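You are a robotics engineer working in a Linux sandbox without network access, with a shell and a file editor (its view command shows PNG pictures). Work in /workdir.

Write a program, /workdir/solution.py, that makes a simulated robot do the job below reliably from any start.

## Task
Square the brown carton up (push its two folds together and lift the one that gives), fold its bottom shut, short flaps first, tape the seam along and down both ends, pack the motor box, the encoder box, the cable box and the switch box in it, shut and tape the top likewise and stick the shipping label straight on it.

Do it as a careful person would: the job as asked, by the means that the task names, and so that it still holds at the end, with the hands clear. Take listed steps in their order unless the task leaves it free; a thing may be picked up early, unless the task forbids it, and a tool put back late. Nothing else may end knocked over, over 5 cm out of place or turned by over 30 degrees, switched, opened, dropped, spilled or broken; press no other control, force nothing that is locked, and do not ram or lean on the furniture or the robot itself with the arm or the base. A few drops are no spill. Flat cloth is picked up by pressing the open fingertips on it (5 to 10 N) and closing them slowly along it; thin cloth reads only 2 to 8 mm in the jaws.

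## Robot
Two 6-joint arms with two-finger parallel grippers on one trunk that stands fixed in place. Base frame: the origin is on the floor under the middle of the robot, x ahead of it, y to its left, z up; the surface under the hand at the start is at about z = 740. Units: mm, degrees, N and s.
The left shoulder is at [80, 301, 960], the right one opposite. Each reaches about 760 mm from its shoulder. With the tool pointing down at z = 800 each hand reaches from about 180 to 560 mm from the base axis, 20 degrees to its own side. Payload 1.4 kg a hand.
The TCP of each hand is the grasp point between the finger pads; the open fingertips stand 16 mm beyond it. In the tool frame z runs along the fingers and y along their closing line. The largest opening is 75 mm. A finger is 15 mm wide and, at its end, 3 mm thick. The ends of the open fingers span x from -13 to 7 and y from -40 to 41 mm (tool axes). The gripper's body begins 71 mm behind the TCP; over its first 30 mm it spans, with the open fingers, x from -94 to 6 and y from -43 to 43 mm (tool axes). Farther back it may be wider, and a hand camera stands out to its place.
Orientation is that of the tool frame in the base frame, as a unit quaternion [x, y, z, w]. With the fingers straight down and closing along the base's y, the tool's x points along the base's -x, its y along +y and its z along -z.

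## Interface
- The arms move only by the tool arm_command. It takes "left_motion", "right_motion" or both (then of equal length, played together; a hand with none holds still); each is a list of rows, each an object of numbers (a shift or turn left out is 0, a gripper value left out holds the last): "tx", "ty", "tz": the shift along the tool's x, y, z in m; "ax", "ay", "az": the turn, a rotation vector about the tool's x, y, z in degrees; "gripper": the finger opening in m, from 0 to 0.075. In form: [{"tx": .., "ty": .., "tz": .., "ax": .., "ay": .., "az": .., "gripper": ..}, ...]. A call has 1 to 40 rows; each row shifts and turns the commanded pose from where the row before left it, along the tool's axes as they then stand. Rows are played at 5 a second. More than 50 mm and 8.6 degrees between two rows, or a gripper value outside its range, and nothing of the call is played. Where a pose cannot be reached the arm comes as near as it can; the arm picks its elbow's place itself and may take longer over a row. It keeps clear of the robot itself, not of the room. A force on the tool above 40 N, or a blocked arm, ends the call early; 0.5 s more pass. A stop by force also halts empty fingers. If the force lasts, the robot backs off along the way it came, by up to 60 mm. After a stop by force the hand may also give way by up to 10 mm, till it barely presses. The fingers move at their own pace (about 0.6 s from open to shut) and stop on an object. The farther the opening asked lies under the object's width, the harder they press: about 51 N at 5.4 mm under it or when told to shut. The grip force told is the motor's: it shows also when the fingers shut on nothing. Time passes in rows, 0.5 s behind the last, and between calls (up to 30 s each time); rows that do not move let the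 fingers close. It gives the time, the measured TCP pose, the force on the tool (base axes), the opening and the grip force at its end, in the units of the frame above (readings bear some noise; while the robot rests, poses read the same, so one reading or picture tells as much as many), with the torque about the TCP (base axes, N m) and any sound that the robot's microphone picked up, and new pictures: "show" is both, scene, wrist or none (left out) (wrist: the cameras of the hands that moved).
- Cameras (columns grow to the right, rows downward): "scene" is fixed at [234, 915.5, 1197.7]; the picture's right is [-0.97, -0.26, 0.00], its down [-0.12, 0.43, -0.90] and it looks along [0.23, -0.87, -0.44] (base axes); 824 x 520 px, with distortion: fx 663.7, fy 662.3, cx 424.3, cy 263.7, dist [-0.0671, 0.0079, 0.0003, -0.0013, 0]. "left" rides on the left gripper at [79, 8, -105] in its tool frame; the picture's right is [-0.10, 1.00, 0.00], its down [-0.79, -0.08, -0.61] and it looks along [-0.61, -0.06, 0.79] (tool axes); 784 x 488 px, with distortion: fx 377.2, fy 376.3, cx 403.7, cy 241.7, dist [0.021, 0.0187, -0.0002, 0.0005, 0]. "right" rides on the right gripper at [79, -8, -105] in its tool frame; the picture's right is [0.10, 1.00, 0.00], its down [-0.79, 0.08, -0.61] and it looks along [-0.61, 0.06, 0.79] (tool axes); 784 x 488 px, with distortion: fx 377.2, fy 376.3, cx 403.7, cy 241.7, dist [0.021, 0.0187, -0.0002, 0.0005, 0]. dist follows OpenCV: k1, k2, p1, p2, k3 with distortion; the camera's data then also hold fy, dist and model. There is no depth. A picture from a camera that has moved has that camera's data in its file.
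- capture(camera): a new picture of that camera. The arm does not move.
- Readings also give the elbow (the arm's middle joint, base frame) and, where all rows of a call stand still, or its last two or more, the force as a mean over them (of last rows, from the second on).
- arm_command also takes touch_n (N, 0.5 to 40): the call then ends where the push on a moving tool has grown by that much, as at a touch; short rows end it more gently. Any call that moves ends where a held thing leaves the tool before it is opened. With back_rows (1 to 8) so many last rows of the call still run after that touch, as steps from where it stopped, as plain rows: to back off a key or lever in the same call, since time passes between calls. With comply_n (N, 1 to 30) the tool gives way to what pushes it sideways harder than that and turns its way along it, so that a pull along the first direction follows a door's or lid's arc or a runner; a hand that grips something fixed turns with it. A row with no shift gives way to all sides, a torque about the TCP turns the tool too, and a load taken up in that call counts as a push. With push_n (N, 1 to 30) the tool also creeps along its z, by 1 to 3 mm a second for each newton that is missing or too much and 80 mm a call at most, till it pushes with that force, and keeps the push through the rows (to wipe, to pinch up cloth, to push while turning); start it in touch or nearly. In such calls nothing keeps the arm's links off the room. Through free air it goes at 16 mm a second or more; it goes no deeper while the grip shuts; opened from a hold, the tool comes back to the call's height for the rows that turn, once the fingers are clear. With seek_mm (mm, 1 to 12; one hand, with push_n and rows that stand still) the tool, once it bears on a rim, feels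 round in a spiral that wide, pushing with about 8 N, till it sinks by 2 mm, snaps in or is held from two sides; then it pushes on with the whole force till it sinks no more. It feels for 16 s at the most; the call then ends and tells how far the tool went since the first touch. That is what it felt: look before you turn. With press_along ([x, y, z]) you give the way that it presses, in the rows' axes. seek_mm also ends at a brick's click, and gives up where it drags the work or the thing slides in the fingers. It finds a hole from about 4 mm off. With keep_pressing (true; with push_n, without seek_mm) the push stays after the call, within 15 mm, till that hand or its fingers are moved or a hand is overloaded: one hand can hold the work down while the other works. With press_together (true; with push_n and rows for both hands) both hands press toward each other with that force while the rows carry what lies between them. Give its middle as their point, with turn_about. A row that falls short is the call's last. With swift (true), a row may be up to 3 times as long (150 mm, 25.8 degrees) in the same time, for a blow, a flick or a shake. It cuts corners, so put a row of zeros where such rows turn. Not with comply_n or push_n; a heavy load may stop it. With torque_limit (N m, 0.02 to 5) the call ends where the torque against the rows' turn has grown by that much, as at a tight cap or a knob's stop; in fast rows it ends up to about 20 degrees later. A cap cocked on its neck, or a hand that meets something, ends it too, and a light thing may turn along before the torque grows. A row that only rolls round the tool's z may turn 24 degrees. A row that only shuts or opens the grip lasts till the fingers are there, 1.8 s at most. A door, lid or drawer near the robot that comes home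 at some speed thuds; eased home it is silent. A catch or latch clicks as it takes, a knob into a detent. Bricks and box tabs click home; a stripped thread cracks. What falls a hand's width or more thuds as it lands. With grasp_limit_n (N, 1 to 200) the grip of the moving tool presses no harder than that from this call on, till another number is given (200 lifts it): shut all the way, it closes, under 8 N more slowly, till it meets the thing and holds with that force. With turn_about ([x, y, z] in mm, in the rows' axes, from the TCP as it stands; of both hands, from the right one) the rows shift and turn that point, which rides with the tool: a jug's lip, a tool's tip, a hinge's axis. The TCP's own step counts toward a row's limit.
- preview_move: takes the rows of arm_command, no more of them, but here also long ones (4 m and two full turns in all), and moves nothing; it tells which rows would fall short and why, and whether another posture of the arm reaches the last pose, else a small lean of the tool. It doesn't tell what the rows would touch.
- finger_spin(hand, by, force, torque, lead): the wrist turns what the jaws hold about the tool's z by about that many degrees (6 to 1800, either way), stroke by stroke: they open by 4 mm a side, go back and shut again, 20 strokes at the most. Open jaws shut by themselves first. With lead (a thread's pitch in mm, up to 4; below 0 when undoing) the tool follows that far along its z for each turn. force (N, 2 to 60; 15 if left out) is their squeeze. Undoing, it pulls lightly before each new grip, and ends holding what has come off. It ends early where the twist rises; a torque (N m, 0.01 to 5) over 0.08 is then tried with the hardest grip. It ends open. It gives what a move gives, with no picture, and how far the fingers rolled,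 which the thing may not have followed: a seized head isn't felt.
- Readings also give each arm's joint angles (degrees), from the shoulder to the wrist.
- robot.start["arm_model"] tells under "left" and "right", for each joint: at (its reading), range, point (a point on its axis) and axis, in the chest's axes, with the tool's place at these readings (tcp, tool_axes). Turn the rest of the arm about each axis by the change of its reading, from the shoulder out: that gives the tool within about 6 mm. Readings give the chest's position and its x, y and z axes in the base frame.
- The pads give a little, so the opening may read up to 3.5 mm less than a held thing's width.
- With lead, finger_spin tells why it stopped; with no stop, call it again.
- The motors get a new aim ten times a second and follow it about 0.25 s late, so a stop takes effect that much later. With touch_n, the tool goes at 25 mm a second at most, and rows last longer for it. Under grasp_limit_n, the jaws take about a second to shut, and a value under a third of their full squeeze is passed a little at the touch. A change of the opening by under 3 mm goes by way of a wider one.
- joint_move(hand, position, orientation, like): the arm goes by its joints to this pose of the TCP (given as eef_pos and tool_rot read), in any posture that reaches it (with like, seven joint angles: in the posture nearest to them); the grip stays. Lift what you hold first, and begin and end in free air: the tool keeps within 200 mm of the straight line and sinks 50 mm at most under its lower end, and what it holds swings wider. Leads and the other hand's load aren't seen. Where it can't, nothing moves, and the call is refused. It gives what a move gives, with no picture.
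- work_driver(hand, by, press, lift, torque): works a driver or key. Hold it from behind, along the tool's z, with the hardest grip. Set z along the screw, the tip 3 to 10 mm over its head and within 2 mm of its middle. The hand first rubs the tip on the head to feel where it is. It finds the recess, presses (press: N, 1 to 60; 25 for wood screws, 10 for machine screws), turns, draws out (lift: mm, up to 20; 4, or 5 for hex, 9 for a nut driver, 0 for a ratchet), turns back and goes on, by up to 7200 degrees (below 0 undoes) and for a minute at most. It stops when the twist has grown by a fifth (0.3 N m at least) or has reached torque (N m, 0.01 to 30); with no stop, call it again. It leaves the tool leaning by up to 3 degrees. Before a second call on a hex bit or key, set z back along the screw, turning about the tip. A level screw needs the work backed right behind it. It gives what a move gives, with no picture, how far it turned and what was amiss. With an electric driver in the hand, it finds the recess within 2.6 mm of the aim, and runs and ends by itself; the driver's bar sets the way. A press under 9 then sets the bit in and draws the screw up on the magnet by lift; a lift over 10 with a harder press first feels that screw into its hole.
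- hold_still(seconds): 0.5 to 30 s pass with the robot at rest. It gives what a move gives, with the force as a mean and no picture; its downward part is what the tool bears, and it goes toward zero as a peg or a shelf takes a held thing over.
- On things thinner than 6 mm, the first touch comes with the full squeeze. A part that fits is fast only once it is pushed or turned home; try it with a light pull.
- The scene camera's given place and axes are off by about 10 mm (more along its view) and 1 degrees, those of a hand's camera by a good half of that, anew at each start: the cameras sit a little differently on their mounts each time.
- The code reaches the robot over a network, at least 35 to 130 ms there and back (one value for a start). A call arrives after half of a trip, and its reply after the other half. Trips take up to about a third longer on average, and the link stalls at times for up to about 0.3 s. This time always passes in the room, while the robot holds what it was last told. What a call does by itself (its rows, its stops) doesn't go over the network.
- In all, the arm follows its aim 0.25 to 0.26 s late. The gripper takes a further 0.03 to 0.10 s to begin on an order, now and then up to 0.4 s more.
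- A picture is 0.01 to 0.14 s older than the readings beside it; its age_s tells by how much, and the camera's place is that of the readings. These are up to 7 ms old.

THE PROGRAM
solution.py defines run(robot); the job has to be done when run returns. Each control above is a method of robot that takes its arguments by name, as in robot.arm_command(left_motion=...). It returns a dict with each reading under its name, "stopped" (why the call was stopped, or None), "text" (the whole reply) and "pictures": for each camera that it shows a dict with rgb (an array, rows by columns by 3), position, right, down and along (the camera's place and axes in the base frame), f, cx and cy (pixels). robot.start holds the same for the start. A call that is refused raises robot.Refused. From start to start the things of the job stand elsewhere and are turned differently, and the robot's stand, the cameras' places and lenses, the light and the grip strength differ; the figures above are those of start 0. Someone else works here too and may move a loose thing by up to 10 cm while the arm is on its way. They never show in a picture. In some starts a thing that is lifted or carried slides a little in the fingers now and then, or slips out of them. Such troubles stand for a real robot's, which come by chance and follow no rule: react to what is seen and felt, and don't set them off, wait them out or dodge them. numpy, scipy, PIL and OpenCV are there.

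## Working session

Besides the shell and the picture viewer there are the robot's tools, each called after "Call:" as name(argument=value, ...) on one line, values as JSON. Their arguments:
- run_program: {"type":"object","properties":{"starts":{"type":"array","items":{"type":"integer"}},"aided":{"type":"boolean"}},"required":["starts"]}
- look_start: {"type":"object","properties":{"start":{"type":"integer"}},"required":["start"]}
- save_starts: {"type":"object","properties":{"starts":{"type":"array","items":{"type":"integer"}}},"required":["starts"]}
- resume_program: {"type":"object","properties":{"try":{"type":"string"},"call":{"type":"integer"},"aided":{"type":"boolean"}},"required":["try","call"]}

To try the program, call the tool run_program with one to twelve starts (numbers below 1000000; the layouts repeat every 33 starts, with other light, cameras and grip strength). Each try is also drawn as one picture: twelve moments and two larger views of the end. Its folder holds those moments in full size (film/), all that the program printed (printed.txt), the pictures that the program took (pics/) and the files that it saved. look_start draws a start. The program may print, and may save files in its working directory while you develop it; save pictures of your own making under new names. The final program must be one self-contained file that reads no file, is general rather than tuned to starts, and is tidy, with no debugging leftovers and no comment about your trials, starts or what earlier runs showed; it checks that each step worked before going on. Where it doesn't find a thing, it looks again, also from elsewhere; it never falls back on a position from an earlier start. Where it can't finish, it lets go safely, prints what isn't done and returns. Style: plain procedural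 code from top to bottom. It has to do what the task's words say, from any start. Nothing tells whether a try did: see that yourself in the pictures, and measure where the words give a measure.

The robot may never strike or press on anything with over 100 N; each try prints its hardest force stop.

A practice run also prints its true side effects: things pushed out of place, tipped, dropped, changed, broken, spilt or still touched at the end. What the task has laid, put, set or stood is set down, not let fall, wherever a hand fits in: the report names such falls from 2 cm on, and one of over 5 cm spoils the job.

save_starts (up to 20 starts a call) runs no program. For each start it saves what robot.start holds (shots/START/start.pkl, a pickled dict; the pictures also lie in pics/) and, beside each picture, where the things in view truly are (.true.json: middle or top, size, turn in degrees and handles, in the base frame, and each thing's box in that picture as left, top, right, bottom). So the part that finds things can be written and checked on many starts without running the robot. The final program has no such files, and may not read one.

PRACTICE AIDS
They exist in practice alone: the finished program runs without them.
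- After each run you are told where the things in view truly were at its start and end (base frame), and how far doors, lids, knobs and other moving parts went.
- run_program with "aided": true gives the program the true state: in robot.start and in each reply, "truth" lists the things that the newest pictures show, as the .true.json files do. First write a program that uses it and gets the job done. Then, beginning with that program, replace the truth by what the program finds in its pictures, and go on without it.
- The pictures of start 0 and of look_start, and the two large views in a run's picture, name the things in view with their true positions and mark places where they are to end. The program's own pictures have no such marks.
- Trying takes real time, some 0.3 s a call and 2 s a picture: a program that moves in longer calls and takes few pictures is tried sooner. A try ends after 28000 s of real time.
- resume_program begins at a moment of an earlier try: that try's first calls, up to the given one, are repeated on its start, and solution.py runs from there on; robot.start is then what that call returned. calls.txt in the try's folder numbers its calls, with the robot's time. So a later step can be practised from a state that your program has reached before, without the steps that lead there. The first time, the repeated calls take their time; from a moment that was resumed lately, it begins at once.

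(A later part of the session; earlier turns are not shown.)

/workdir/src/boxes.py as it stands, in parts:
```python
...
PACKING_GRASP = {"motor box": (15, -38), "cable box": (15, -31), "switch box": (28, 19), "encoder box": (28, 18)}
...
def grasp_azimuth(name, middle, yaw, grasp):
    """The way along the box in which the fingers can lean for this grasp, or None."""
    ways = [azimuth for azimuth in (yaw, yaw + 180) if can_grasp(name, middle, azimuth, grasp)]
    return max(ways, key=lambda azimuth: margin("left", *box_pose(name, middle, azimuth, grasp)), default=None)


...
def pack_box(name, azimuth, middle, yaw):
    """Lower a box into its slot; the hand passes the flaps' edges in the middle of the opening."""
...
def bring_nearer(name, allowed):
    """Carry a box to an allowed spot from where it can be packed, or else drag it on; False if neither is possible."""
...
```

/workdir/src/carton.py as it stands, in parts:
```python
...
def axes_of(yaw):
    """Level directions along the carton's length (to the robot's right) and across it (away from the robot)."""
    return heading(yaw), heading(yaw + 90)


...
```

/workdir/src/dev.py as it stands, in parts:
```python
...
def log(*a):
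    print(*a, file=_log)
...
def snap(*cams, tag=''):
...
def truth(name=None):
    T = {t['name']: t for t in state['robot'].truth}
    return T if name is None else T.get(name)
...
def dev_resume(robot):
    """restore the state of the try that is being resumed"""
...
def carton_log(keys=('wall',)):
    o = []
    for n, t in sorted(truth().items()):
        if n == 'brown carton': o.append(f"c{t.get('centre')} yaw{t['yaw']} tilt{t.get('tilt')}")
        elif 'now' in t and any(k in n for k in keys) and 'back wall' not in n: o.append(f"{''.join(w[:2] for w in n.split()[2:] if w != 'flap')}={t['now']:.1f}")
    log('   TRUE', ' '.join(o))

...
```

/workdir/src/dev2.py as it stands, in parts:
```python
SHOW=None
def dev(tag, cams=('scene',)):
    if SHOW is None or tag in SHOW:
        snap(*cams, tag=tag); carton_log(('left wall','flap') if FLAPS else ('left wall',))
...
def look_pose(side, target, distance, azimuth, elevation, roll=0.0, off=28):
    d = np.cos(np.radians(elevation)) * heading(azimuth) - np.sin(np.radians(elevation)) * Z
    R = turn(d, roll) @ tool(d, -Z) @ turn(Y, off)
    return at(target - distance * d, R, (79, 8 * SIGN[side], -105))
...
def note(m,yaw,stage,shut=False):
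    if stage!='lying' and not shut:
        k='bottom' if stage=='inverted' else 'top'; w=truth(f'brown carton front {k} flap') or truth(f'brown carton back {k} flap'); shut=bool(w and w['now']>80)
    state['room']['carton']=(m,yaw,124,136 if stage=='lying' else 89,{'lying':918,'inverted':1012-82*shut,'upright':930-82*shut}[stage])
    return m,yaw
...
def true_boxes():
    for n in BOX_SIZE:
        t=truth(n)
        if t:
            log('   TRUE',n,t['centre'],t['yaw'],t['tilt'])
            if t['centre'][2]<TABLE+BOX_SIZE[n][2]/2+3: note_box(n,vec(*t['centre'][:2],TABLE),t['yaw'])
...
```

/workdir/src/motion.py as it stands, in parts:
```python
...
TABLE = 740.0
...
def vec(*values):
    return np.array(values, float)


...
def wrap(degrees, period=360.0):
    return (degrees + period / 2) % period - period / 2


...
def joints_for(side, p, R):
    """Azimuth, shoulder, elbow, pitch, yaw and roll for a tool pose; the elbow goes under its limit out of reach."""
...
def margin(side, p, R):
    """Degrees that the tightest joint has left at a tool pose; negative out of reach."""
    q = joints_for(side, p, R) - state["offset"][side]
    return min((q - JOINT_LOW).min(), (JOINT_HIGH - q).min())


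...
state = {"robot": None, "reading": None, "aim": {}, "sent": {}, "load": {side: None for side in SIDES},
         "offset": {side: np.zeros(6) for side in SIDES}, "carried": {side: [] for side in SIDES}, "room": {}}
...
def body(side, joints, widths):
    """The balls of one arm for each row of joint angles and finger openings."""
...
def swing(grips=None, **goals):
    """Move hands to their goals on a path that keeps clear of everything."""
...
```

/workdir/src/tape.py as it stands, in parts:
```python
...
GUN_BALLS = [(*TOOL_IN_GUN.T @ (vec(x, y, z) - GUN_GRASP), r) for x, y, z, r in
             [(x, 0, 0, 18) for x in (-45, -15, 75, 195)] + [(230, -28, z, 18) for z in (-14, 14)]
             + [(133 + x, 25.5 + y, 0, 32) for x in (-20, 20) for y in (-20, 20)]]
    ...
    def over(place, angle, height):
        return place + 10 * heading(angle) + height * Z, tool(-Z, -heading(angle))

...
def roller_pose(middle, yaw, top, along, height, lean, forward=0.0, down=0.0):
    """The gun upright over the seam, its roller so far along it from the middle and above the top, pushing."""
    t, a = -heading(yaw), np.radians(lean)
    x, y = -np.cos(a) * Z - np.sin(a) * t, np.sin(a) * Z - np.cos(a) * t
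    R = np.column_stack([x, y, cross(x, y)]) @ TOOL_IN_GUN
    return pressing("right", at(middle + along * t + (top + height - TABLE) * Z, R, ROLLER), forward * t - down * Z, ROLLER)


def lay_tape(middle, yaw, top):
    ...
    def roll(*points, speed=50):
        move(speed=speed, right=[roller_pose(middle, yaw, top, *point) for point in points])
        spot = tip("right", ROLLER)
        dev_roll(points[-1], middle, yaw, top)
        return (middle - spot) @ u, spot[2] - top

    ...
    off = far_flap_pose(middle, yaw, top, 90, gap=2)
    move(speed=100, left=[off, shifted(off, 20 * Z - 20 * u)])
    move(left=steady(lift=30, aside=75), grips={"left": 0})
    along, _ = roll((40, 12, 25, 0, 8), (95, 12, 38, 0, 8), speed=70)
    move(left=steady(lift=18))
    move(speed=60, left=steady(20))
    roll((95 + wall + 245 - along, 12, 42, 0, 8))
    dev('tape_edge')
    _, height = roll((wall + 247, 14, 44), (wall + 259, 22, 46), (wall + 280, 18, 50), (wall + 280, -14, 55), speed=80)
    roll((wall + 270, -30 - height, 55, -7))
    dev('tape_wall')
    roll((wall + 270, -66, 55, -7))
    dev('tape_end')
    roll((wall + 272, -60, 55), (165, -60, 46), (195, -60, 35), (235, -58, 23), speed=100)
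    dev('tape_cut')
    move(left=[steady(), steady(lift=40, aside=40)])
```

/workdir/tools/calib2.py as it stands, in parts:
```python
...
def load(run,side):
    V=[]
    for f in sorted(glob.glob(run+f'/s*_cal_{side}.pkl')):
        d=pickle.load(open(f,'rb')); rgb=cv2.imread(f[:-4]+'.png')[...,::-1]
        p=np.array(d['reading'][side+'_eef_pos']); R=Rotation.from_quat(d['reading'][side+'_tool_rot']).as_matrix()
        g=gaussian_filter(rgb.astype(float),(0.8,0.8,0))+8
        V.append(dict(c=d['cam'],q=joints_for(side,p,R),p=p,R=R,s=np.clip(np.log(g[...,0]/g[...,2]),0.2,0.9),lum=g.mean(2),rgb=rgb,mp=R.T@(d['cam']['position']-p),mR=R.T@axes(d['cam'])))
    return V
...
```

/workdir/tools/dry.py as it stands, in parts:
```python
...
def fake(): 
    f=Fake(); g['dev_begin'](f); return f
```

```bash
cd /workdir; cat src/dev.py src/dev2.py; cat exp/p14.py; cat tools/build.sh tools/last.sh; cat /tmp/d5.py; ls exp tools
```

```text
# ---------------------------------------------------------------- DEV ONLY
import json, pickle, time
np.set_printoptions(precision=1, suppress=True, linewidth=200)
_log = open('log.txt', 'a', buffering=1)
_n = [0]
def log(*a):
    print(*a, file=_log)
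class Spy:
    def __init__(s, r):
        s.r = r; s.start = r.start; s.Refused = r.Refused; s.n = 0; s.truth = r.start.get('truth'); s.t0=time.time(); s.quiet=False
    def __getattr__(s, name):
        def f(**k):
            r = getattr(s.r, name)(**k); s.n += 1
            if 'truth' in r: s.truth = r['truth']
            if 'time' in r:
                keep = {a: b for a, b in state.items() if a not in ('robot', 'reading')}
                why = r.get('stopped') or 'out of reach' in r['text']
                with open('states.pkl', 'ab') as fh:
                    pickle.dump((s.n, r['time'], r['left_eef_pos'], r['right_eef_pos'], keep, [x for x in SIDES if why and x + '_motion' in k]), fh)
                o = {a: b for a, b in k.items() if 'motion' not in a}
                t = f"#{s.n} t={r['time']} rt={time.time()-s.t0:.0f} {o if o else ''}"
                for side in SIDES:
                    if side + '_motion' in k or name != 'arm_command':
                        state['reading'] = r; p = measured(side)[0]; e = p - state['aim'][side][0]
                        t += f" {side[0].upper()}{p} e{e} F{np.array(r[side+'_wrist_force'])} w{r[side+'_gripper_width']}"
                extra = [l for l in r['text'].split('\n') if not l.startswith(('left_', 'right_', 'time', 'chest', 'left joints', 'right joints'))]
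                if not s.quiet or why: log(t, ' ; '.join(extra).replace('the force on the tool changed by as much as was asked; the commanded pose now lies on the row\'s line, as far along as the tool got','touch'))
            return r
        return f
def snap(*cams, tag=''):
    out = []
    for c in cams:
        pic = picture(c); _n[0] += 1
        name = f's{_n[0]:02d}_{tag}_{c}'
        cv2.imwrite(name + '.png', pic['rgb'][..., ::-1])
        d = {k: v for k, v in pic.items() if k != 'rgb'}
        pickle.dump({'cam': d, 'truth': state['robot'].truth, 'reading': {k: v for k, v in state['reading'].items() if k not in ('pictures', 'text', 'truth')}}, open(name + '.pkl', 'wb'))
        log('snap', name, 'call', state['robot'].n); out.append(pic)
    return out
def truth(name=None):
    T = {t['name']: t for t in state['robot'].truth}
    return T if name is None else T.get(name)
def logtruth(key='carton'):
    o = []
    for n, t in sorted(truth().items()):
        if key in n and 'inside' not in n:
            n = n.replace('brown carton ', '')
            o.append(f"{''.join(w[:2] for w in n.split() if w != 'flap')}={t['now']:.1f}" if 'now' in t else f"{n}@{t.get('centre', t.get('top'))} yaw{t['yaw']} tilt{t.get('tilt')}")
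    log('   TRUE', ' '.join(o))
def side_tilt(deg): return turn(X, deg) @ DOWN

OFF = {4: {'left': vec(0.2,0.1,0.3,-1.2,-0.6,2.5), 'right': vec(-1.0,0.6,0.2,-2.2,2.9,-2.1)}, 8: {'left': vec(0.9,-0.5,0.9,0.6,0.2,-0.2), 'right': vec(-0.5,-1.4,1.5,0.2,-0.6,-2.2)}}
def dev_begin(robot, start=4):
    begin(Spy(robot))
    for side in SIDES:
        state['offset'][side] = OFF[start][side]; resync(side)
def dev_resume(robot):
    """restore the state of the try that is being resumed"""
    import glob
    begin(Spy(robot)); r = robot.start
    for f in sorted(glob.glob('/workdir/runs/*/states.pkl'), reverse=True):
        with open(f, 'rb') as fh:
            while True:
                try: n, t, lp, rp, keep, lost = pickle.load(fh)
                except EOFError: break
                if abs(t - r["time"]) < 0.35 and np.abs(np.r_[lp, rp] - np.r_[r['left_eef_pos'], r['right_eef_pos']]).max() < 4.0:
                    state.update(keep)
                    calls = [l.split() for l in open(f.replace('states.pkl', 'calls.txt'))]
                    state['robot'].n = n = min((abs(float(c[1]) - t), int(c[0])) for c in calls if c[3] != 'capture')[1]
                    for side in lost: resync(side)
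                    log('resumed', f, n); return True
    log('NO STATE FOUND', r['time'], r['left_eef_pos'], r['right_eef_pos'])
    for side in SIDES:
        state['offset'][side] = OFF[4][side]; resync(side)
def look_pose(side, target, dist, az, el, roll=0):
    d = np.cos(np.radians(el))*heading(az) - np.sin(np.radians(el))*Z
    R = tool(d, -Z*np.cos(np.radians(el)) - heading(az)*np.sin(np.radians(el)))
    R = turn(d, roll) @ R @ turn(Y, 22)
    cam = target - dist*d
    return cam - R @ vec(79, 8*SIGN[side], -105), R
def tilted(az, tilt, roll=0):
    """tool leaning from straight down toward azimuth az"""
    return turn(Z, az) @ turn(Y, -tilt) @ DOWN @ turn(Z, roll)

_play = play
def play(paths, grips=None, **options):
    for side, path in paths.items():
        m = [margin(side, *pose) for pose in path]
        if min(m) < 3:
            k = int(np.argmin(m)); log('   LOW MARGIN', side, round(min(m), 1), path[k][0], joints_for(side, *path[k]))
    return _play(paths, grips, **options)
def carton_log(keys=('wall',)):
    o = []
    for n, t in sorted(truth().items()):
        if n == 'brown carton': o.append(f"c{t.get('centre')} yaw{t['yaw']} tilt{t.get('tilt')}")
        elif 'now' in t and any(k in n for k in keys) and 'back wall' not in n: o.append(f"{''.join(w[:2] for w in n.split()[2:] if w != 'flap')}={t['now']:.1f}")
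    log('   TRUE', ' '.join(o))

def gun_log():
    for n,t in truth().items():
        if 'tape' in n: log('   TRUE',{k:v for k,v in t.items() if k not in('box','size')})

SHOW=None
def dev(tag, cams=('scene',)):
    if SHOW is None or tag in SHOW:
        snap(*cams, tag=tag); carton_log(('left wall','flap') if FLAPS else ('left wall',))
FLAPS=False
def look_pose(side, target, distance, azimuth, elevation, roll=0.0, off=28):
    d = np.cos(np.radians(elevation)) * heading(azimuth) - np.sin(np.radians(elevation)) * Z
    R = turn(d, roll) @ tool(d, -Z) @ turn(Y, off)
    return at(target - distance * d, R, (79, 8 * SIGN[side], -105))
def look_both(target):
    el=np.interp(target[2],(800,870),(44,35))
    swing(grips={'left':75,'right':75},**{s:look_pose(s,target,455,-66*SIGN[s],el,25*SIGN[s]) for s in SIDES})
LOOK={'lying':830,'inverted':870,'upright':820}
def true_place(stage, guess=None, tag='loc'):
    """middle of the walls on the table, and yaw"""
    if guess is not None: look_both(guess+(LOOK[stage]-TABLE)*Z)
    snap('left','right','scene',tag=tag); carton_log(('left wall','flap'))
    t=truth('brown carton'); yaw=wrap(t['yaw']+65,180)-65; u,v=axes_of(yaw); c=vec(*t['centre'][:2],TABLE)
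    if stage=='lying':
        w=truth('brown carton left wall') or truth('brown carton right wall') or {'now':90}
        return note(c+85*np.cos(np.radians(w['now']))*u,yaw,stage)
    return note(c+(87 if stage=='inverted' else -87)*v,yaw,stage)
def true_gun():
    g=truth('red tape gun'); return vec(*g['handles'][0][:2],TABLE), g['yaw']
def roller_log(m,yaw,top):
    u,v=axes_of(yaw); c=vec(m[0],m[1],top); r=tip('right',ROLLER)-c; R=measured('right')[1]@TOOL_IN_GUN.T; F=force('right'); tr=''
    gg=truth('red tape gun')
    if gg:
        h=vec(*gg['handles'][0]); dd=vec(*gg['centre'])-h; ff=np.arctan2(dd@u,-dd[2])-np.arctan2(18,94)
        a=-np.cos(ff)*Z+np.sin(ff)*u; b=np.sin(ff)*Z+np.cos(ff)*u; q=h+235*a-33.5*b-c; tr=f'true lean {np.degrees(ff):.0f} s {-q@u:.0f} z {q[2]:.0f}'
    log(f'   ROLLER s {-r@u:.0f} v {r@v:.0f} z {r[2]:.0f} lean {np.degrees(np.arctan2(R[:,0]@u,-R[2,0])):.0f}',tr,'F',np.round([-F@u,F@v,F[2]],1))

def note(m,yaw,stage,shut=False):
    if stage!='lying' and not shut:
        k='bottom' if stage=='inverted' else 'top'; w=truth(f'brown carton front {k} flap') or truth(f'brown carton back {k} flap'); shut=bool(w and w['now']>80)
    state['room']['carton']=(m,yaw,124,136 if stage=='lying' else 89,{'lying':918,'inverted':1012-82*shut,'upright':930-82*shut}[stage])
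    return m,yaw
_fp=free_path
def free_path(ends,widths,moving):
    t=time.process_time(); j=_fp(ends,widths,moving); g=gaps_along(j,widths,moving); t=time.process_time()-t
    N=['arms']+[s[0]+':'+n for s in moving for n in {**FIXTURES,**state['room']}]; w=lambda r: f'{r.min():.0f} {N[r.argmin()]}'
    if t>0.5 or g.min()<15: log(f'   PLAN {sys._getframe(2).f_code.co_name} {t:.1f}s gap {w(g.min(0))} ends {w(g[0])}, {w(g[-1])}')
    return j
import sys
def note_gun(handle,yaw):
    f=turn(Z,yaw)
    state['room']['gun']=(handle+f@vec(133,25,0),yaw,54,54,TABLE+58)
    state['room']['handle']=(handle+f@vec(85,-8,0),yaw,160,30,TABLE+50)
def true_boxes():
    for n in BOX_SIZE:
        t=truth(n)
        if t:
            log('   TRUE',n,t['centre'],t['yaw'],t['tilt'])
            if t['centre'][2]<TABLE+BOX_SIZE[n][2]/2+3: note_box(n,vec(*t['centre'][:2],TABLE),t['yaw'])
def dev_roll(point,m,yaw,top):
    u,v=axes_of(yaw); r=tip('right',ROLLER)-m
    log('      ROLL',np.array(point),f's {-r@u:.0f} z {r[2]+TABLE-top:.0f} v {r@v:.0f}')
def run(robot):
    global SHOW,OTHER_GRASPS
    dev_resume(robot); state['robot'].quiet=False; SHOW=('slid',)
    note_gun(vec(351,-445,TABLE),49)
    m,yaw=state['room']['carton'][:2]; ts=vec(405,-50,TABLE)
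    slide(m,yaw,ts,-37,822); state['room']['carton']=(ts,-37,124,89,930)
    m,yaw=true_place('upright',ts); log(m,yaw); gun_log()
    swing(right=(vec(250,-420,1040),leaning(0,25)))
    def see():
        swing(left=look_pose('left',vec(520,330,750),400,0,56),grips={'left':75}); snap('left',tag='boxes'); true_boxes()
    def pack(n):
        az=grasp_azimuth(n,*state['room'][n][:2],PACKING_GRASP[n]); log('PACK',n,az)
        if az is not None: pack_box(n,az,m,yaw); snap('left',tag='out'); true_boxes(); carton_log(('xx',))
    pack('motor box')
    SHOW=('pressed',)
    keep=OTHER_GRASPS; OTHER_GRASPS=[]
    log(bring_nearer('cable box',lambda p:p[1]>250),state['room']['cable box']); see()
    log(bring_nearer('switch box',lambda p:p[1]>250),state['room']['switch box']); see()
#!/bin/bash
cd /workdir; cat src/motion.py src/carton.py src/tape.py src/boxes.py src/dev.py src/dev2.py "$@" > solution.py; python3 -m py_compile solution.py
#!/bin/bash
# show log of last run and montage of its snaps: last.sh cols width [glob]
cd /workdir; rm -f /tmp/a.png; R=${RUN:-$(ls -d runs/* | tail -1)}; echo $R; cut -c1-${CUT:-260} $R/log.txt | grep -v '^snap' | tail -${TAIL:-60}; cat $R/printed.txt | tail -8; python3 tools/montage.py /tmp/a.png ${1:-3} ${2:-600} $R/${3:-s*}.png
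exec(open('/workdir/tools/dry.py').read())
g['log']=lambda *a:None
rec={}; tag=['']
_p=g['play']
def play2(paths,grips=None,**o):
    if sys._getframe(1).f_code.co_name!='swing' or True:
        for s,path in paths.items():
            if sys._getframe(1).f_code.co_name=='swing': path=path[-1:]
            q=np.array([joints_for(s,*p) for p in path]); w=(grips or {}).get(s,opening(s))
            b,r=body(s,q,np.full(len(q),w)); keep=state['room']; state['room']={}; G=room_gaps(b,r).min(0); state['room']=keep
            m=min(margin(s,*p) for p in path); k=tag[0]+' '+s[0]; rec[k]=np.minimum(rec.get(k,999),[m,*G])
    return _p(paths,grips,**o)
g['play']=play2; g['check_reach']=lambda *a:None
def T(t): tag[0]=t
for ts,yaw in (((405,-50),-37),((400,-30),-37),((400,-30),-42),((405,-10),-37),((395,-20),-45)):
    f=fake(); ts=vec(*ts,TABLE); room=state['room']; room.clear(); rec.clear(); print(ts,yaw)
    T('slide'); slide(vec(400,20,TABLE),-90,ts,yaw,822); rest()
    T('pack'); room['carton']=(ts,yaw,124,89,930)
    for n in PACKING_GRASP: note_box(n,vec(400,330,TABLE),0); pack_box(n,0,ts,yaw)
    T('short'); fold_top_short_flaps(ts,yaw)
    for top in (930,848):
        room['carton']=(ts,yaw,124,89,top+82); rest()
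        T(f'long{top}'); fold_long_flaps(ts,yaw,top); room['carton']=(ts,yaw,124,89,top)
        goal=vec(400,-365,TABLE)-turn(Z,55)@vec(94,18,0)
        T('gun'); take_gun(goal,55); T(f'tape{top}'); lay_tape(ts,yaw,top); T('gun'); lay_gun_down(goal,55)
    print('  '.join(f'{k}:{v[0]:.0f}/{v[2]:.0f}' for k,v in rec.items()))
exp:
cut.py
e1.py
e10.py
e11.py
e12.py
e13.py
e14.py
e15.py
e16.py
e17.py
e18.py
e19.py
e2.py
e20.py
e21.py
e22.py
e23.py
e24.py
e25.py
e26.py
e27.py
e28.py
e29.py
e3.py
e30.py
e31.py
e32.py
e33.py
e34.py
e4.py
e5.py
e6.py
e7.py
e8.py
e9.py
gun.py
p1.py
p10.py
p11.py
p12.py
p13.py
p14.py
p2.py
p3.py
p4.py
p5.py
p6.py
p7.py
p8.py
p9.py

tools:
body.py
build.sh
calib.py
calib2.py
camfit.py
crop.py
dry.py
iks2.py
iksearch.py
kin.py
last.sh
montage.py
ortho.py
s_carry.py
s_common.py
s_flap.py
s_gun.py
s_hold.py
s_hold2.py
s_hold3.py
s_look.py
s_pack.py
s_tape.py
s_turn.py
stiff.py
tapesearch.py
tapesearch2.py
tops.py
turnsearch.py
```

```bash
cd /workdir; cat tools/dry.py
```

```text
"""dry run of solution.py with a fake robot: reports low margins and row-limit errors"""
import sys,pickle,numpy as np,os
os.chdir('/tmp'); 
g={'__name__':'x'}; exec(open('/workdir/solution.py').read(),g); globals().update({k:v for k,v in g.items() if not k.startswith('__')})
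class Fake:
    Refused=Exception
    def __init__(s):
        s.start=pickle.load(open('/workdir/shots/4/start.pkl','rb')); s.r=dict(s.start); s.t=0
        s.P={d:(np.array(s.r[d+'_eef_pos']),Rotation.from_quat(s.r[d+'_tool_rot']).as_matrix()) for d in SIDES}; s.trace=[]
    def out(s):
        for d in SIDES:
            p,R=s.P[d]; q=joints_for(d,p,R); sg=SIGN[d]
            s.r.update({d+'_eef_pos':list(p),d+'_tool_rot':list(Rotation.from_matrix(R).as_quat()),d+'_joint angles':[-sg*q[0],q[1],0,q[2],q[3],90+sg*q[4],-sg*q[5]]})
        s.r.update(time=round(s.t,1),stopped=None,text=''); return dict(s.r)
    def arm_command(s,**k):
        n=0
        for d in SIDES:
            for r in k.get(d+'_motion',[]):
                p,R=s.P[d]; t=np.array([r['tx'],r['ty'],r['tz']])*1000; a=np.array([r['ax'],r['ay'],r['az']])
                if np.linalg.norm(t)>50 or np.linalg.norm(a)>8.6: print('ROW TOO LONG',d,t,a,p)
                s.P[d]=(p+R@t,R@from_rotvec(a))
                if 'gripper' in r: s.r[d+'_gripper_width']=r['gripper']*1000
            n=max(n,len(k.get(d+'_motion',[])))
        s.t+=n*0.2+0.6; return s.out()
    def hold_still(s,seconds): s.t+=seconds; return s.out()
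g['log']=lambda *a: print(*a) if not str(a[0]).startswith('#') else None
g['dev']=lambda *a,**k: None
def fake(): 
    f=Fake(); g['dev_begin'](f); return f
```

```bash
cd /workdir; python3 - <<'E'
import re
s=open('src/tape.py').read()
old=s[s.index('    _, height = roll((wall + 247'):s.index("    dev('tape_cut')")]
new='''    _, height = roll((wall + 247, 14, 44), (wall + 259, 22, 46), (wall + 280, 18, 48), (wall + 280, -14, 50), speed=80)
    roll((wall + 270, -30 - height, 50, -7))
    dev('tape_wall')
    roll((wall + 270, -64, 46, -7))
    dev('tape_end')
    roll((wall + 272, -58, 46), (165, -54, 40), (195, -42, 32), (230, -22, 22), speed=100)
'''
s=s.replace(old,new); open('src/tape.py','w').write(s)
E
tools/build.sh exp/p14.py; sed -i 's/^for ts,yaw in .*/for ts,yaw in (((420,-30),-42),((420,-30),-39),((415,-20),-42),((425,-40),-40),((410,-30),-42)):/' /tmp/d5.py; time python3 /tmp/d5.py 2>&1 | grep -v ROLL | tail -20
```

```text
[420. -30. 740.] -42
slide l:15/35  slide r:14/67  pack l:-5/62  short l:-6/64  short r:14/117  long930 l:29/61  long930 r:35/96  gun r:14/117  tape930 r:22/62  tape930 l:32/69  gun l:15/117  long848 l:50/35  long848 r:40/68  tape848 r:22/-13  tape848 l:36/42
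[420. -30. 740.] -39
slide l:15/32  slide r:14/67  pack l:-5/62  short l:-6/64  short r:14/117  long930 l:30/56  long930 r:33/102  gun r:14/117  tape930 r:23/52  tape930 l:33/64  gun l:15/117  long848 l:51/29  long848 r:43/76  tape848 r:23/-13  tape848 l:36/36
[415. -20. 740.] -42
slide l:15/31  slide r:14/67  pack l:9/72  short l:14/73  short r:14/117  long930 l:30/58  long930 r:36/91  gun r:14/117  tape930 r:21/58  tape930 l:31/65  gun l:15/117  long848 l:49/29  long848 r:39/63  tape848 r:21/-13  tape848 l:35/37
[425. -40. 740.] -40
slide l:15/37  slide r:14/67  pack l:-12/57  short l:-13/60  short r:14/117  long930 l:28/61  long930 r:32/105  gun r:14/117  tape930 r:23/59  tape930 l:33/69  gun l:15/117  long848 l:50/36  long848 r:43/78  tape848 r:23/-13  tape848 l:36/43
[410. -30. 740.] -42
slide l:15/28  slide r:14/67  pack l:6/70  short l:9/70  short r:14/117  long930 l:30/55  long930 r:34/88  gun r:14/117  tape930 r:21/53  tape930 l:34/62  gun l:15/117  long848 l:50/26  long848 r:38/58  tape848 r:20/-13  tape848 l:36/33
real	0m27.060s
user	0m23.813s
sys	0m3.255s
```

```bash
cd /workdir; cat > /tmp/d7.py <<'E'
exec(open('/workdir/tools/dry.py').read())
f=fake(); state['carried']['right']=GUN_BALLS
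for ts,yaw in (((415,-20),-42),((420,-10),-42),((415,-20),-46)):
  ts=vec(*ts,TABLE); print(ts,yaw)
  wall=-136
  for pt in [(-185,40,0),(-170,-62,0),(-136,-62,0,7),(95,12,38,0,8),(wall + 247, 14, 44), (wall + 259, 22, 46), (wall + 280, 18, 48), (wall + 280, -14, 50),(wall + 270, -20, 50, -7),(wall + 270, -64, 46, -7),(wall + 272, -58, 46), (165, -54, 40), (195, -42, 32), (230, -22, 22)]:
    p=roller_pose(ts,yaw,848,*pt[:3]); q=joints_for('right',*p)[None]; b,r=body('right',q,np.array([22.]))
    d=b[0]; over=np.stack([abs(d[:,0])-156,abs(d[:,1])-430,d[:,2]-892]); gp=np.linalg.norm(np.maximum(over,0),axis=0)+np.minimum(over.max(0),0)-r
    k=gp.argmin(); print('  ',pt,round(gp[k]),k,d[k].round(),r[k],round(margin('right',*p)))
E
python3 /tmp/d7.py
```

```text
[415. -20. 740.] -42
   (-185, 40, 0) 93 43 [ 100. -297. 1023.] 38.0 48
   (-170, -62, 0) 91 43 [ 106. -296. 1021.] 38.0 49
   (-136, -62, 0, 7) 92 43 [ 101. -294. 1022.] 38.0 53
   (95, 12, 38, 0, 8) 87 30 [225.  -8. 984.] 28.0 49
   (111, 14, 44) 72 30 [204.  11. 980.] 28.0 44
   (123, 22, 46) 72 30 [192.  22. 985.] 28.0 41
   (144, 18, 48) 60 30 [173.  39. 979.] 28.0 38
   (144, -14, 50) 26 30 [170.  41. 944.] 28.0 37
   (134, -20, 50, -7) 23 30 [178.  35. 938.] 28.0 38
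   (134, -64, 46, -7) 1 30 [184.  30. 899.] 28.0 40
   (136, -58, 46) 1 30 [182.  31. 905.] 28.0 40
   (165, -54, 40) 0 30 [170.  42. 916.] 28.0 40
   (195, -42, 32) 15 30 [161.  50. 935.] 28.0 42
   (230, -22, 22) 40 30 [152.  58. 960.] 28.0 45
[420. -10. 740.] -42
   (-185, 40, 0) 92 43 [ 101. -296. 1022.] 38.0 49
   (-170, -62, 0) 90 43 [ 107. -295. 1020.] 38.0 50
   (-136, -62, 0, 7) 92 43 [ 102. -293. 1022.] 38.0 54
   (95, 12, 38, 0, 8) 90 30 [230.   2. 984.] 28.0 51
   (111, 14, 44) 74 30 [209.  21. 980.] 28.0 45
   (123, 22, 46) 74 30 [197.  32. 985.] 28.0 42
   (144, 18, 48) 61 30 [178.  49. 979.] 28.0 38
   (144, -14, 50) 27 30 [175.  51. 944.] 28.0 37
   (134, -20, 50, -7) 25 30 [183.  45. 938.] 28.0 38
   (134, -64, 46, -7) 5 30 [189.  40. 899.] 28.0 41
   (136, -58, 46) 6 30 [187.  41. 905.] 28.0 40
   (165, -54, 40) 2 30 [175.  52. 916.] 28.0 41
   (195, -42, 32) 16 30 [166.  60. 935.] 28.0 43
   (230, -22, 22) 40 30 [157.  68. 960.] 28.0 46
[415. -20. 740.] -46
   (-185, 40, 0) 94 43 [  96. -298. 1024.] 38.0 51
   (-170, -62, 0) 92 43 [ 102. -296. 1022.] 38.0 53
   (-136, -62, 0, 7) 93 43 [  98. -294. 1023.] 38.0 53
   (95, 12, 38, 0, 8) 88 30 [226.   5. 984.] 28.0 47
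   (111, 14, 44) 73 30 [206.  26. 980.] 28.0 41
   (123, 22, 46) 73 30 [195.  38. 985.] 28.0 38
   (144, 18, 48) 61 30 [178.  56. 979.] 28.0 35
   (144, -14, 50) 27 30 [175.  58. 944.] 28.0 34
   (134, -20, 50, -7) 25 30 [182.  51. 938.] 28.0 35
   (134, -64, 46, -7) 4 30 [188.  46. 899.] 28.0 37
   (136, -58, 46) 5 30 [186.  47. 905.] 28.0 37
   (165, -54, 40) 2 30 [175.  59. 916.] 28.0 37
   (195, -42, 32) 16 30 [166.  68. 935.] 28.0 39
   (230, -22, 22) 40 30 [158.  76. 960.] 28.0 42
```

```bash
cd /workdir; python3 - <<'E'
import json,glob
names=set()
for s in range(33):
    T={}
    for f in glob.glob(f'shots/{s}/pics/*.true.json'):
        for t in json.load(open(f))['things']: T[t['name']]=t
    names|=set(T)
    if s==0:
        for n,t in T.items(): print(n,{k:v for k,v in t.items() if k not in('box','name')})
print(names)
E
ls shots/0 shots/0/pics; cat tools/ortho.py | head -40
```

```text
brown carton {'centre': [479.0, 141.0, 742.0], 'size': [240.0, 101.0, 4.0], 'yaw': -117.0, 'tilt': 0, 'foot_top_z': [740.0, 743.0]}
motor box {'centre': [312.0, 371.0, 760.0], 'size': [100.0, 55.0, 40.0], 'yaw': -100.0, 'tilt': 0, 'foot_top_z': [740.0, 780.0]}
brown carton inside {'top': [439.0, 161.0, 828.0], 'size': [228.0, 158.0], 'yaw': -117.0}
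encoder box {'centre': [396.0, 385.0, 757.0], 'size': [75.0, 50.0, 35.0], 'yaw': -99.0, 'tilt': 0, 'foot_top_z': [740.0, 775.0]}
cable box {'centre': [511.0, 357.0, 754.0], 'size': [85.0, 52.0, 28.0], 'yaw': -138.0, 'tilt': 0, 'foot_top_z': [740.0, 768.0]}
switch box {'centre': [596.0, 461.0, 755.0], 'size': [70.0, 45.0, 30.0], 'yaw': -160.0, 'tilt': 0, 'foot_top_z': [740.0, 770.0]}
shipping label {'centre': [706.0, -357.0, 815.0], 'size': [76.0, 114.0, 0.0], 'yaw': -86.0, 'tilt': 0, 'foot_top_z': [814.0, 816.0]}
brown carton right bottom flap {'centre': [307.0, -2.0, 745.0], 'handles': [[288.0, 38.0, 744.0]], 'moves': 'turns', 'axis': [0.45, 0.89, -0.03], 'pivot': [345.0, -21.0, 745.0], 'now': -0.0, 'shut_open': [90.0, 0.0]}
brown carton back bottom flap {'centre': [319.0, 31.0, 752.0], 'handles': [[270.0, 12.0, 752.0]], 'moves': 'turns', 'axis': [-0.45, -0.89, 0.0], 'pivot': [358.0, 12.0, 752.0], 'now': 0.0, 'shut_open': [90.0, 0.0]}
brown carton back wall {'centre': [403.0, -11.0, 752.0], 'moves': 'turns', 'axis': [-0.89, 0.45, 0.0], 'pivot': [349.0, -118.0, 750.0], 'now': 178.0, 'shut_open': [90.0, 0.0]}
brown carton left bottom flap {'centre': [415.0, 213.0, 749.0], 'handles': [[371.0, 204.0, 750.0]], 'moves': 'turns', 'axis': [-0.45, -0.89, 0.03], 'pivot': [453.0, 193.0, 749.0], 'now': 0.0, 'shut_open': [90.0, 0.0]}
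brown carton front bottom flap {'centre': [395.0, 183.0, 742.0], 'handles': [[382.0, 233.0, 742.0]], 'moves': 'turns', 'axis': [0.45, 0.89, 0.0], 'pivot': [434.0, 163.0, 742.0], 'now': 0.0, 'shut_open': [90.0, 0.0]}
brown carton left wall {'centre': [495.0, 172.0, 749.0], 'moves': 'turns', 'axis': [-0.89, 0.45, 0.0], 'pivot': [457.0, 96.0, 750.0], 'now': 2.0, 'shut_open': [90.0, 0.0]}
brown carton back top flap {'centre': [487.0, -53.0, 752.0], 'handles': [[518.0, -69.0, 752.0]], 'moves': 'turns', 'axis': [0.45, 0.89, 0.0], 'pivot': [448.0, -34.0, 752.0], 'now': 0.0, 'shut_open': [90.0, 0.0]}
tennis ball {'centre': [454.0, 564.0, 777.0], 'size': [66.0, 66.0, 66.0], 'yaw': -91.0, 'tilt': 0, 'foot_top_z': [744.0, 810.0]}
white dish {'centre': [454.0, 564.0, 751.0], 'size': [100.0, 100.0, 22.0], 'yaw': -91.0, 'tilt': 0, 'foot_top_z': [740.0, 762.0]}
{'brown carton right bottom flap', 'brown carton right top flap', 'cable box', 'switch box', 'brown carton back top flap', 'tennis ball', 'brown carton left bottom flap', 'shipping label', 'motor box', 'blue shorts', 'brown carton right wall', 'brown carton front bottom flap', 'brown carton inside', 'encoder box', 'brown carton back bottom flap', 'brown carton front top flap', 'white dish', 'brown carton left wall', 'red tape gun', 'brown carton', 'brown carton left top flap', 'brown carton back wall'}
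shots/0:
pics
start.pkl

shots/0/pics:
000_left.json
000_left.png
000_left.true.json
000_right.json
000_right.png
000_right.true.json
000_scene.json
000_scene.png
000_scene.true.json
from calib import *
OFF = {'left': (vec(0.2,0.1,0.3,-1.2,-0.6,2.5),vec(-6.2,-2.6,3.6,-0.4,-0.1,0.2)), 'right': (vec(-0.8,1.3,-0.8,-1.6,2.9,-1.9),vec(8.3,5.9,-4.3,-0.2,-0.9,-0.3))}
def truecam(f):
    d=pickle.load(open(f[:-4]+'.pkl','rb')); side=f[:-4].split('_')[-1]; c=d['cam']
    if side=='scene': return c,np.array(c['position']),axes(c)
    p=np.array(d['reading'][side+'_eef_pos']); R=Rotation.from_quat(d['reading'][side+'_tool_rot']).as_matrix()
    mp=R.T@(c['position']-p); mR=R.T@axes(c); dq,m=OFF[side]
    p,R=pose_for(side,joints_for(side,p,R)+dq)
    return c,p+R@(mp+m[:3]),R@from_rotvec(m[3:])@mR
def ortho(f,origin,ux,uy,xr,yr,scale=3,grid=20):
    c,pos,R=truecam(f); im=cv2.imread(f)
    xs=np.arange(xr[0],xr[1],1/scale); ys=np.arange(yr[1],yr[0],-1/scale); gx,gy=np.meshgrid(xs,ys)
    u=proj(c,origin+gx.reshape(-1,1)*ux+gy.reshape(-1,1)*uy,pos,R).astype(np.float32)
    o=cv2.remap(im,u[:,0].reshape(gx.shape),u[:,1].reshape(gx.shape),cv2.INTER_CUBIC); o=(255*(o/255)**0.7).astype(np.uint8)
    for x in range(int(np.ceil(xr[0]/grid))*grid,xr[1],grid):
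        cv2.putText(o,str(x),(int((x-xr[0])*scale)-8,o.shape[0]-4),0,0.35,(0,255,255))
        for y in range(int(np.ceil(yr[0]/grid))*grid,yr[1],grid):
            cv2.drawMarker(o,(int((x-xr[0])*scale),int((yr[1]-y)*scale)),(0,255,0),0,5); cv2.putText(o,str(y),(2,int((yr[1]-y)*scale)+4),0,0.35,(0,255,255))
    return o
```

```bash
cd /workdir; cat tools/montage.py; python3 tools/montage.py /tmp/a.png 3 620 shots/1/pics/000_{scene,left,right}.png shots/4/pics/000_{scene,left,right}.png shots/9/pics/000_{scene,left,right}.png; grep -l "blue shorts" shots/*/pics/*.true.json
```

```text
import sys
from PIL import Image, ImageDraw
def montage(files,out,cols=3,w=None,labels=None):
    ims=[Image.open(f).convert('RGB') if isinstance(f,str) else f for f in files]
    if w: ims=[i.resize((w,int(i.height*w/i.width)),Image.LANCZOS) for i in ims]
    W=max(i.width for i in ims);H=max(i.height for i in ims)
    rows=(len(ims)+cols-1)//cols
    m=Image.new('RGB',(W*cols,H*rows))
    d=ImageDraw.Draw(m)
    for k,i in enumerate(ims):
        m.paste(i,((k%cols)*W,(k//cols)*H))
        t=labels[k] if labels else (files[k][-34:] if isinstance(files[k],str) else str(k))
        d.text(((k%cols)*W+3,(k//cols)*H+3),t,fill=(255,255,0))
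    m.save(out)
if __name__=='__main__':
    montage(sys.argv[4:],sys.argv[1],int(sys.argv[2]),int(sys.argv[3]) or None)
shots/20/pics/000_left.true.json
shots/20/pics/000_right.true.json
shots/20/pics/000_scene.true.json
shots/22/pics/000_left.true.json
shots/22/pics/000_right.true.json
shots/22/pics/000_scene.true.json
shots/4/pics/000_left.true.json
shots/4/pics/000_right.true.json
shots/4/pics/000_scene.true.json
```

View /tmp/a.png

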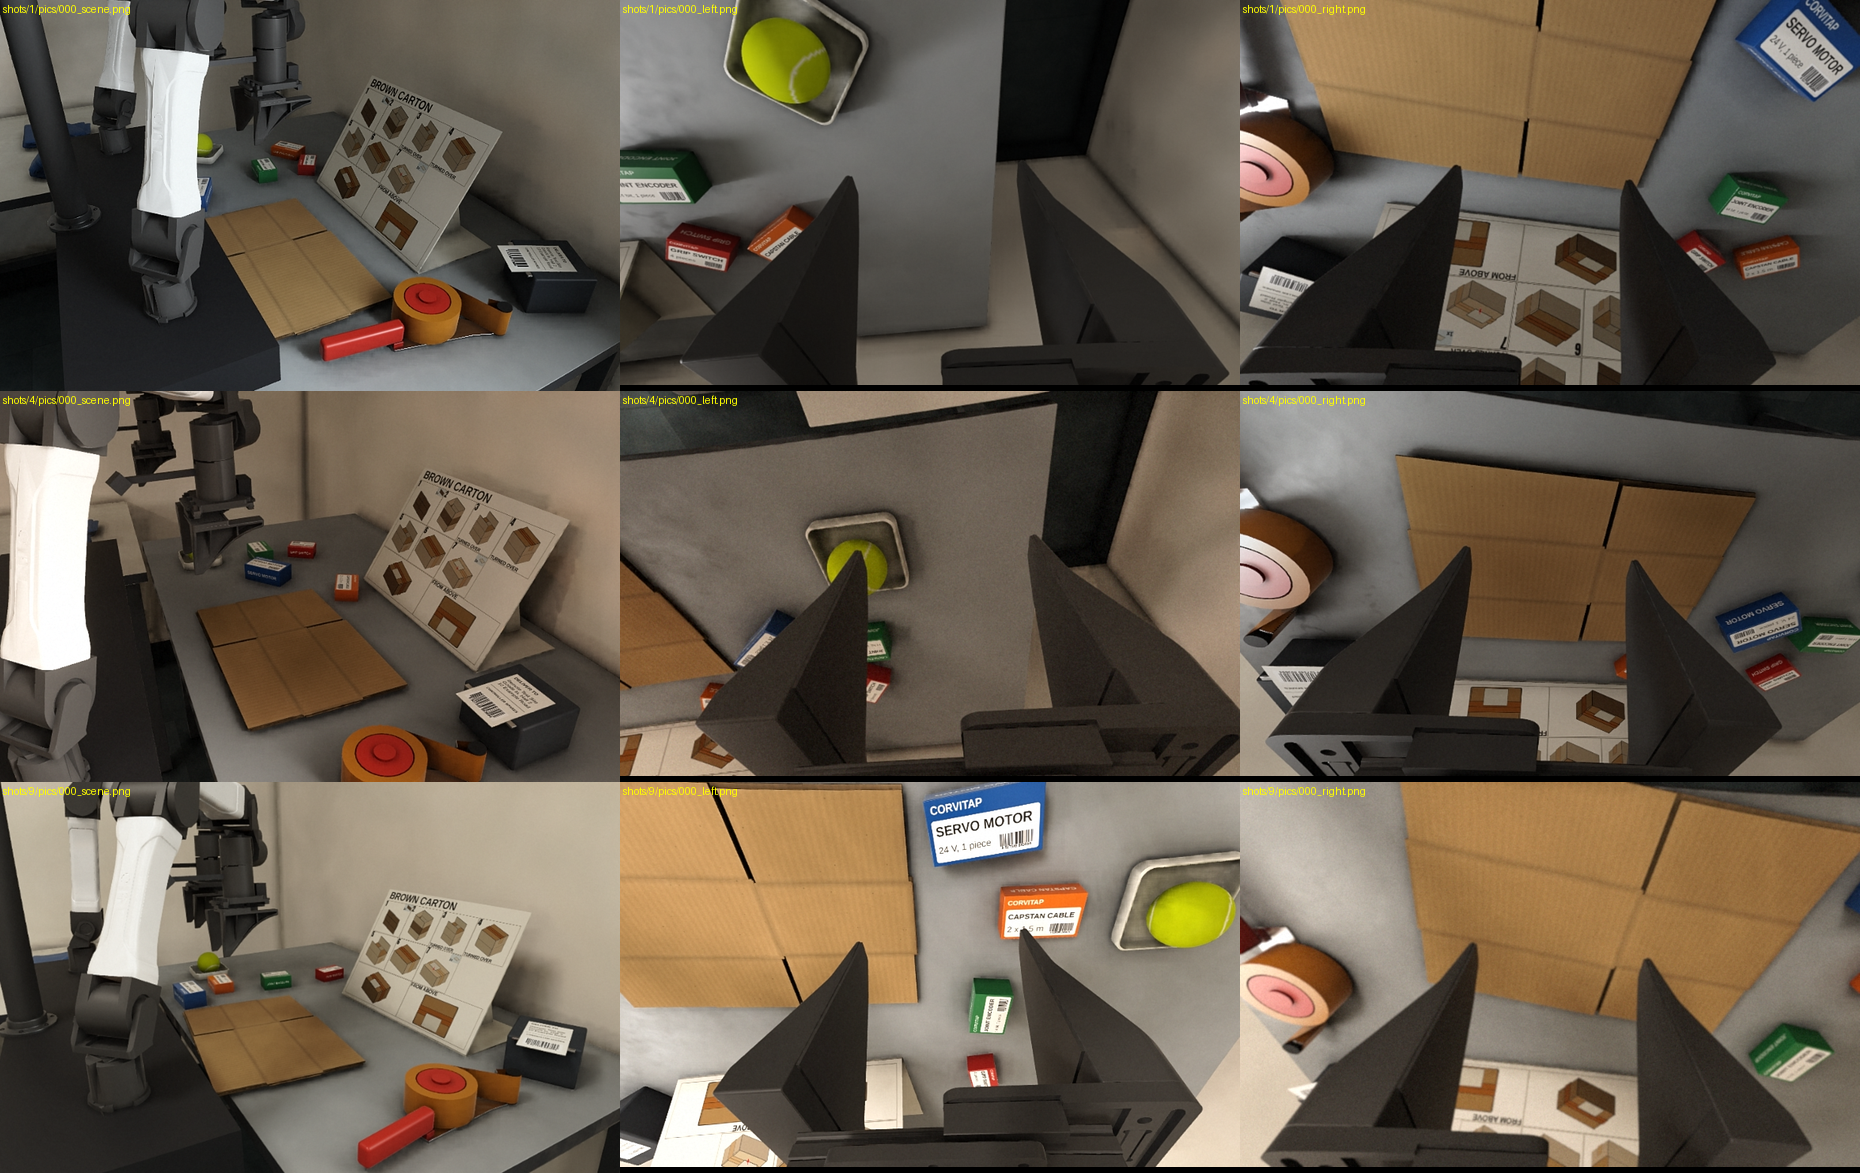

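```bash
cd /workdir; cat > exp/p15.py <<'E'
def run(robot):
    global SHOW
    dev_resume(robot); state['robot'].quiet=True; SHOW=('in',)
    m,yaw=state['room']['carton'][:2]
    def see():
        swing(left=look_pose('left',vec(520,330,750),400,0,56),grips={'left':75}); snap('left',tag='boxes'); true_boxes()
    see()
    for n in ('cable box','switch box','encoder box'):
        for k in range(3):
            az=grasp_azimuth(n,*state['room'][n][:2],PACKING_GRASP[n]); log('PACK',n,az)
            if az is not None: break
            log(bring_nearer(n,lambda p:p[1]>250),state['room'][n]); see()
        swing(left=look_pose('left',m+100*Z,420,-42,62),grips={'left':75}); snap('left',tag='look'); t=truth('brown carton'); carton_log(('xx',))
        yaw=wrap(t['yaw']+65,180)-65; u,v=axes_of(yaw); m=vec(*t['centre'][:2],TABLE)-87*v; note(m,yaw,'upright'); log(m,yaw)
        state['robot'].quiet=False
        pack_box(n,az,m,yaw); state['robot'].quiet=True; snap('left',tag='out'); true_boxes(); carton_log(('xx',))
    swing(left=look_pose('left',m+100*Z,420,-42,62),grips={'left':75}); snap('left',tag='look'); carton_log(('flap',)); true_boxes()
E
tools/build.sh exp/p15.py
```

```text
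(no output)
```

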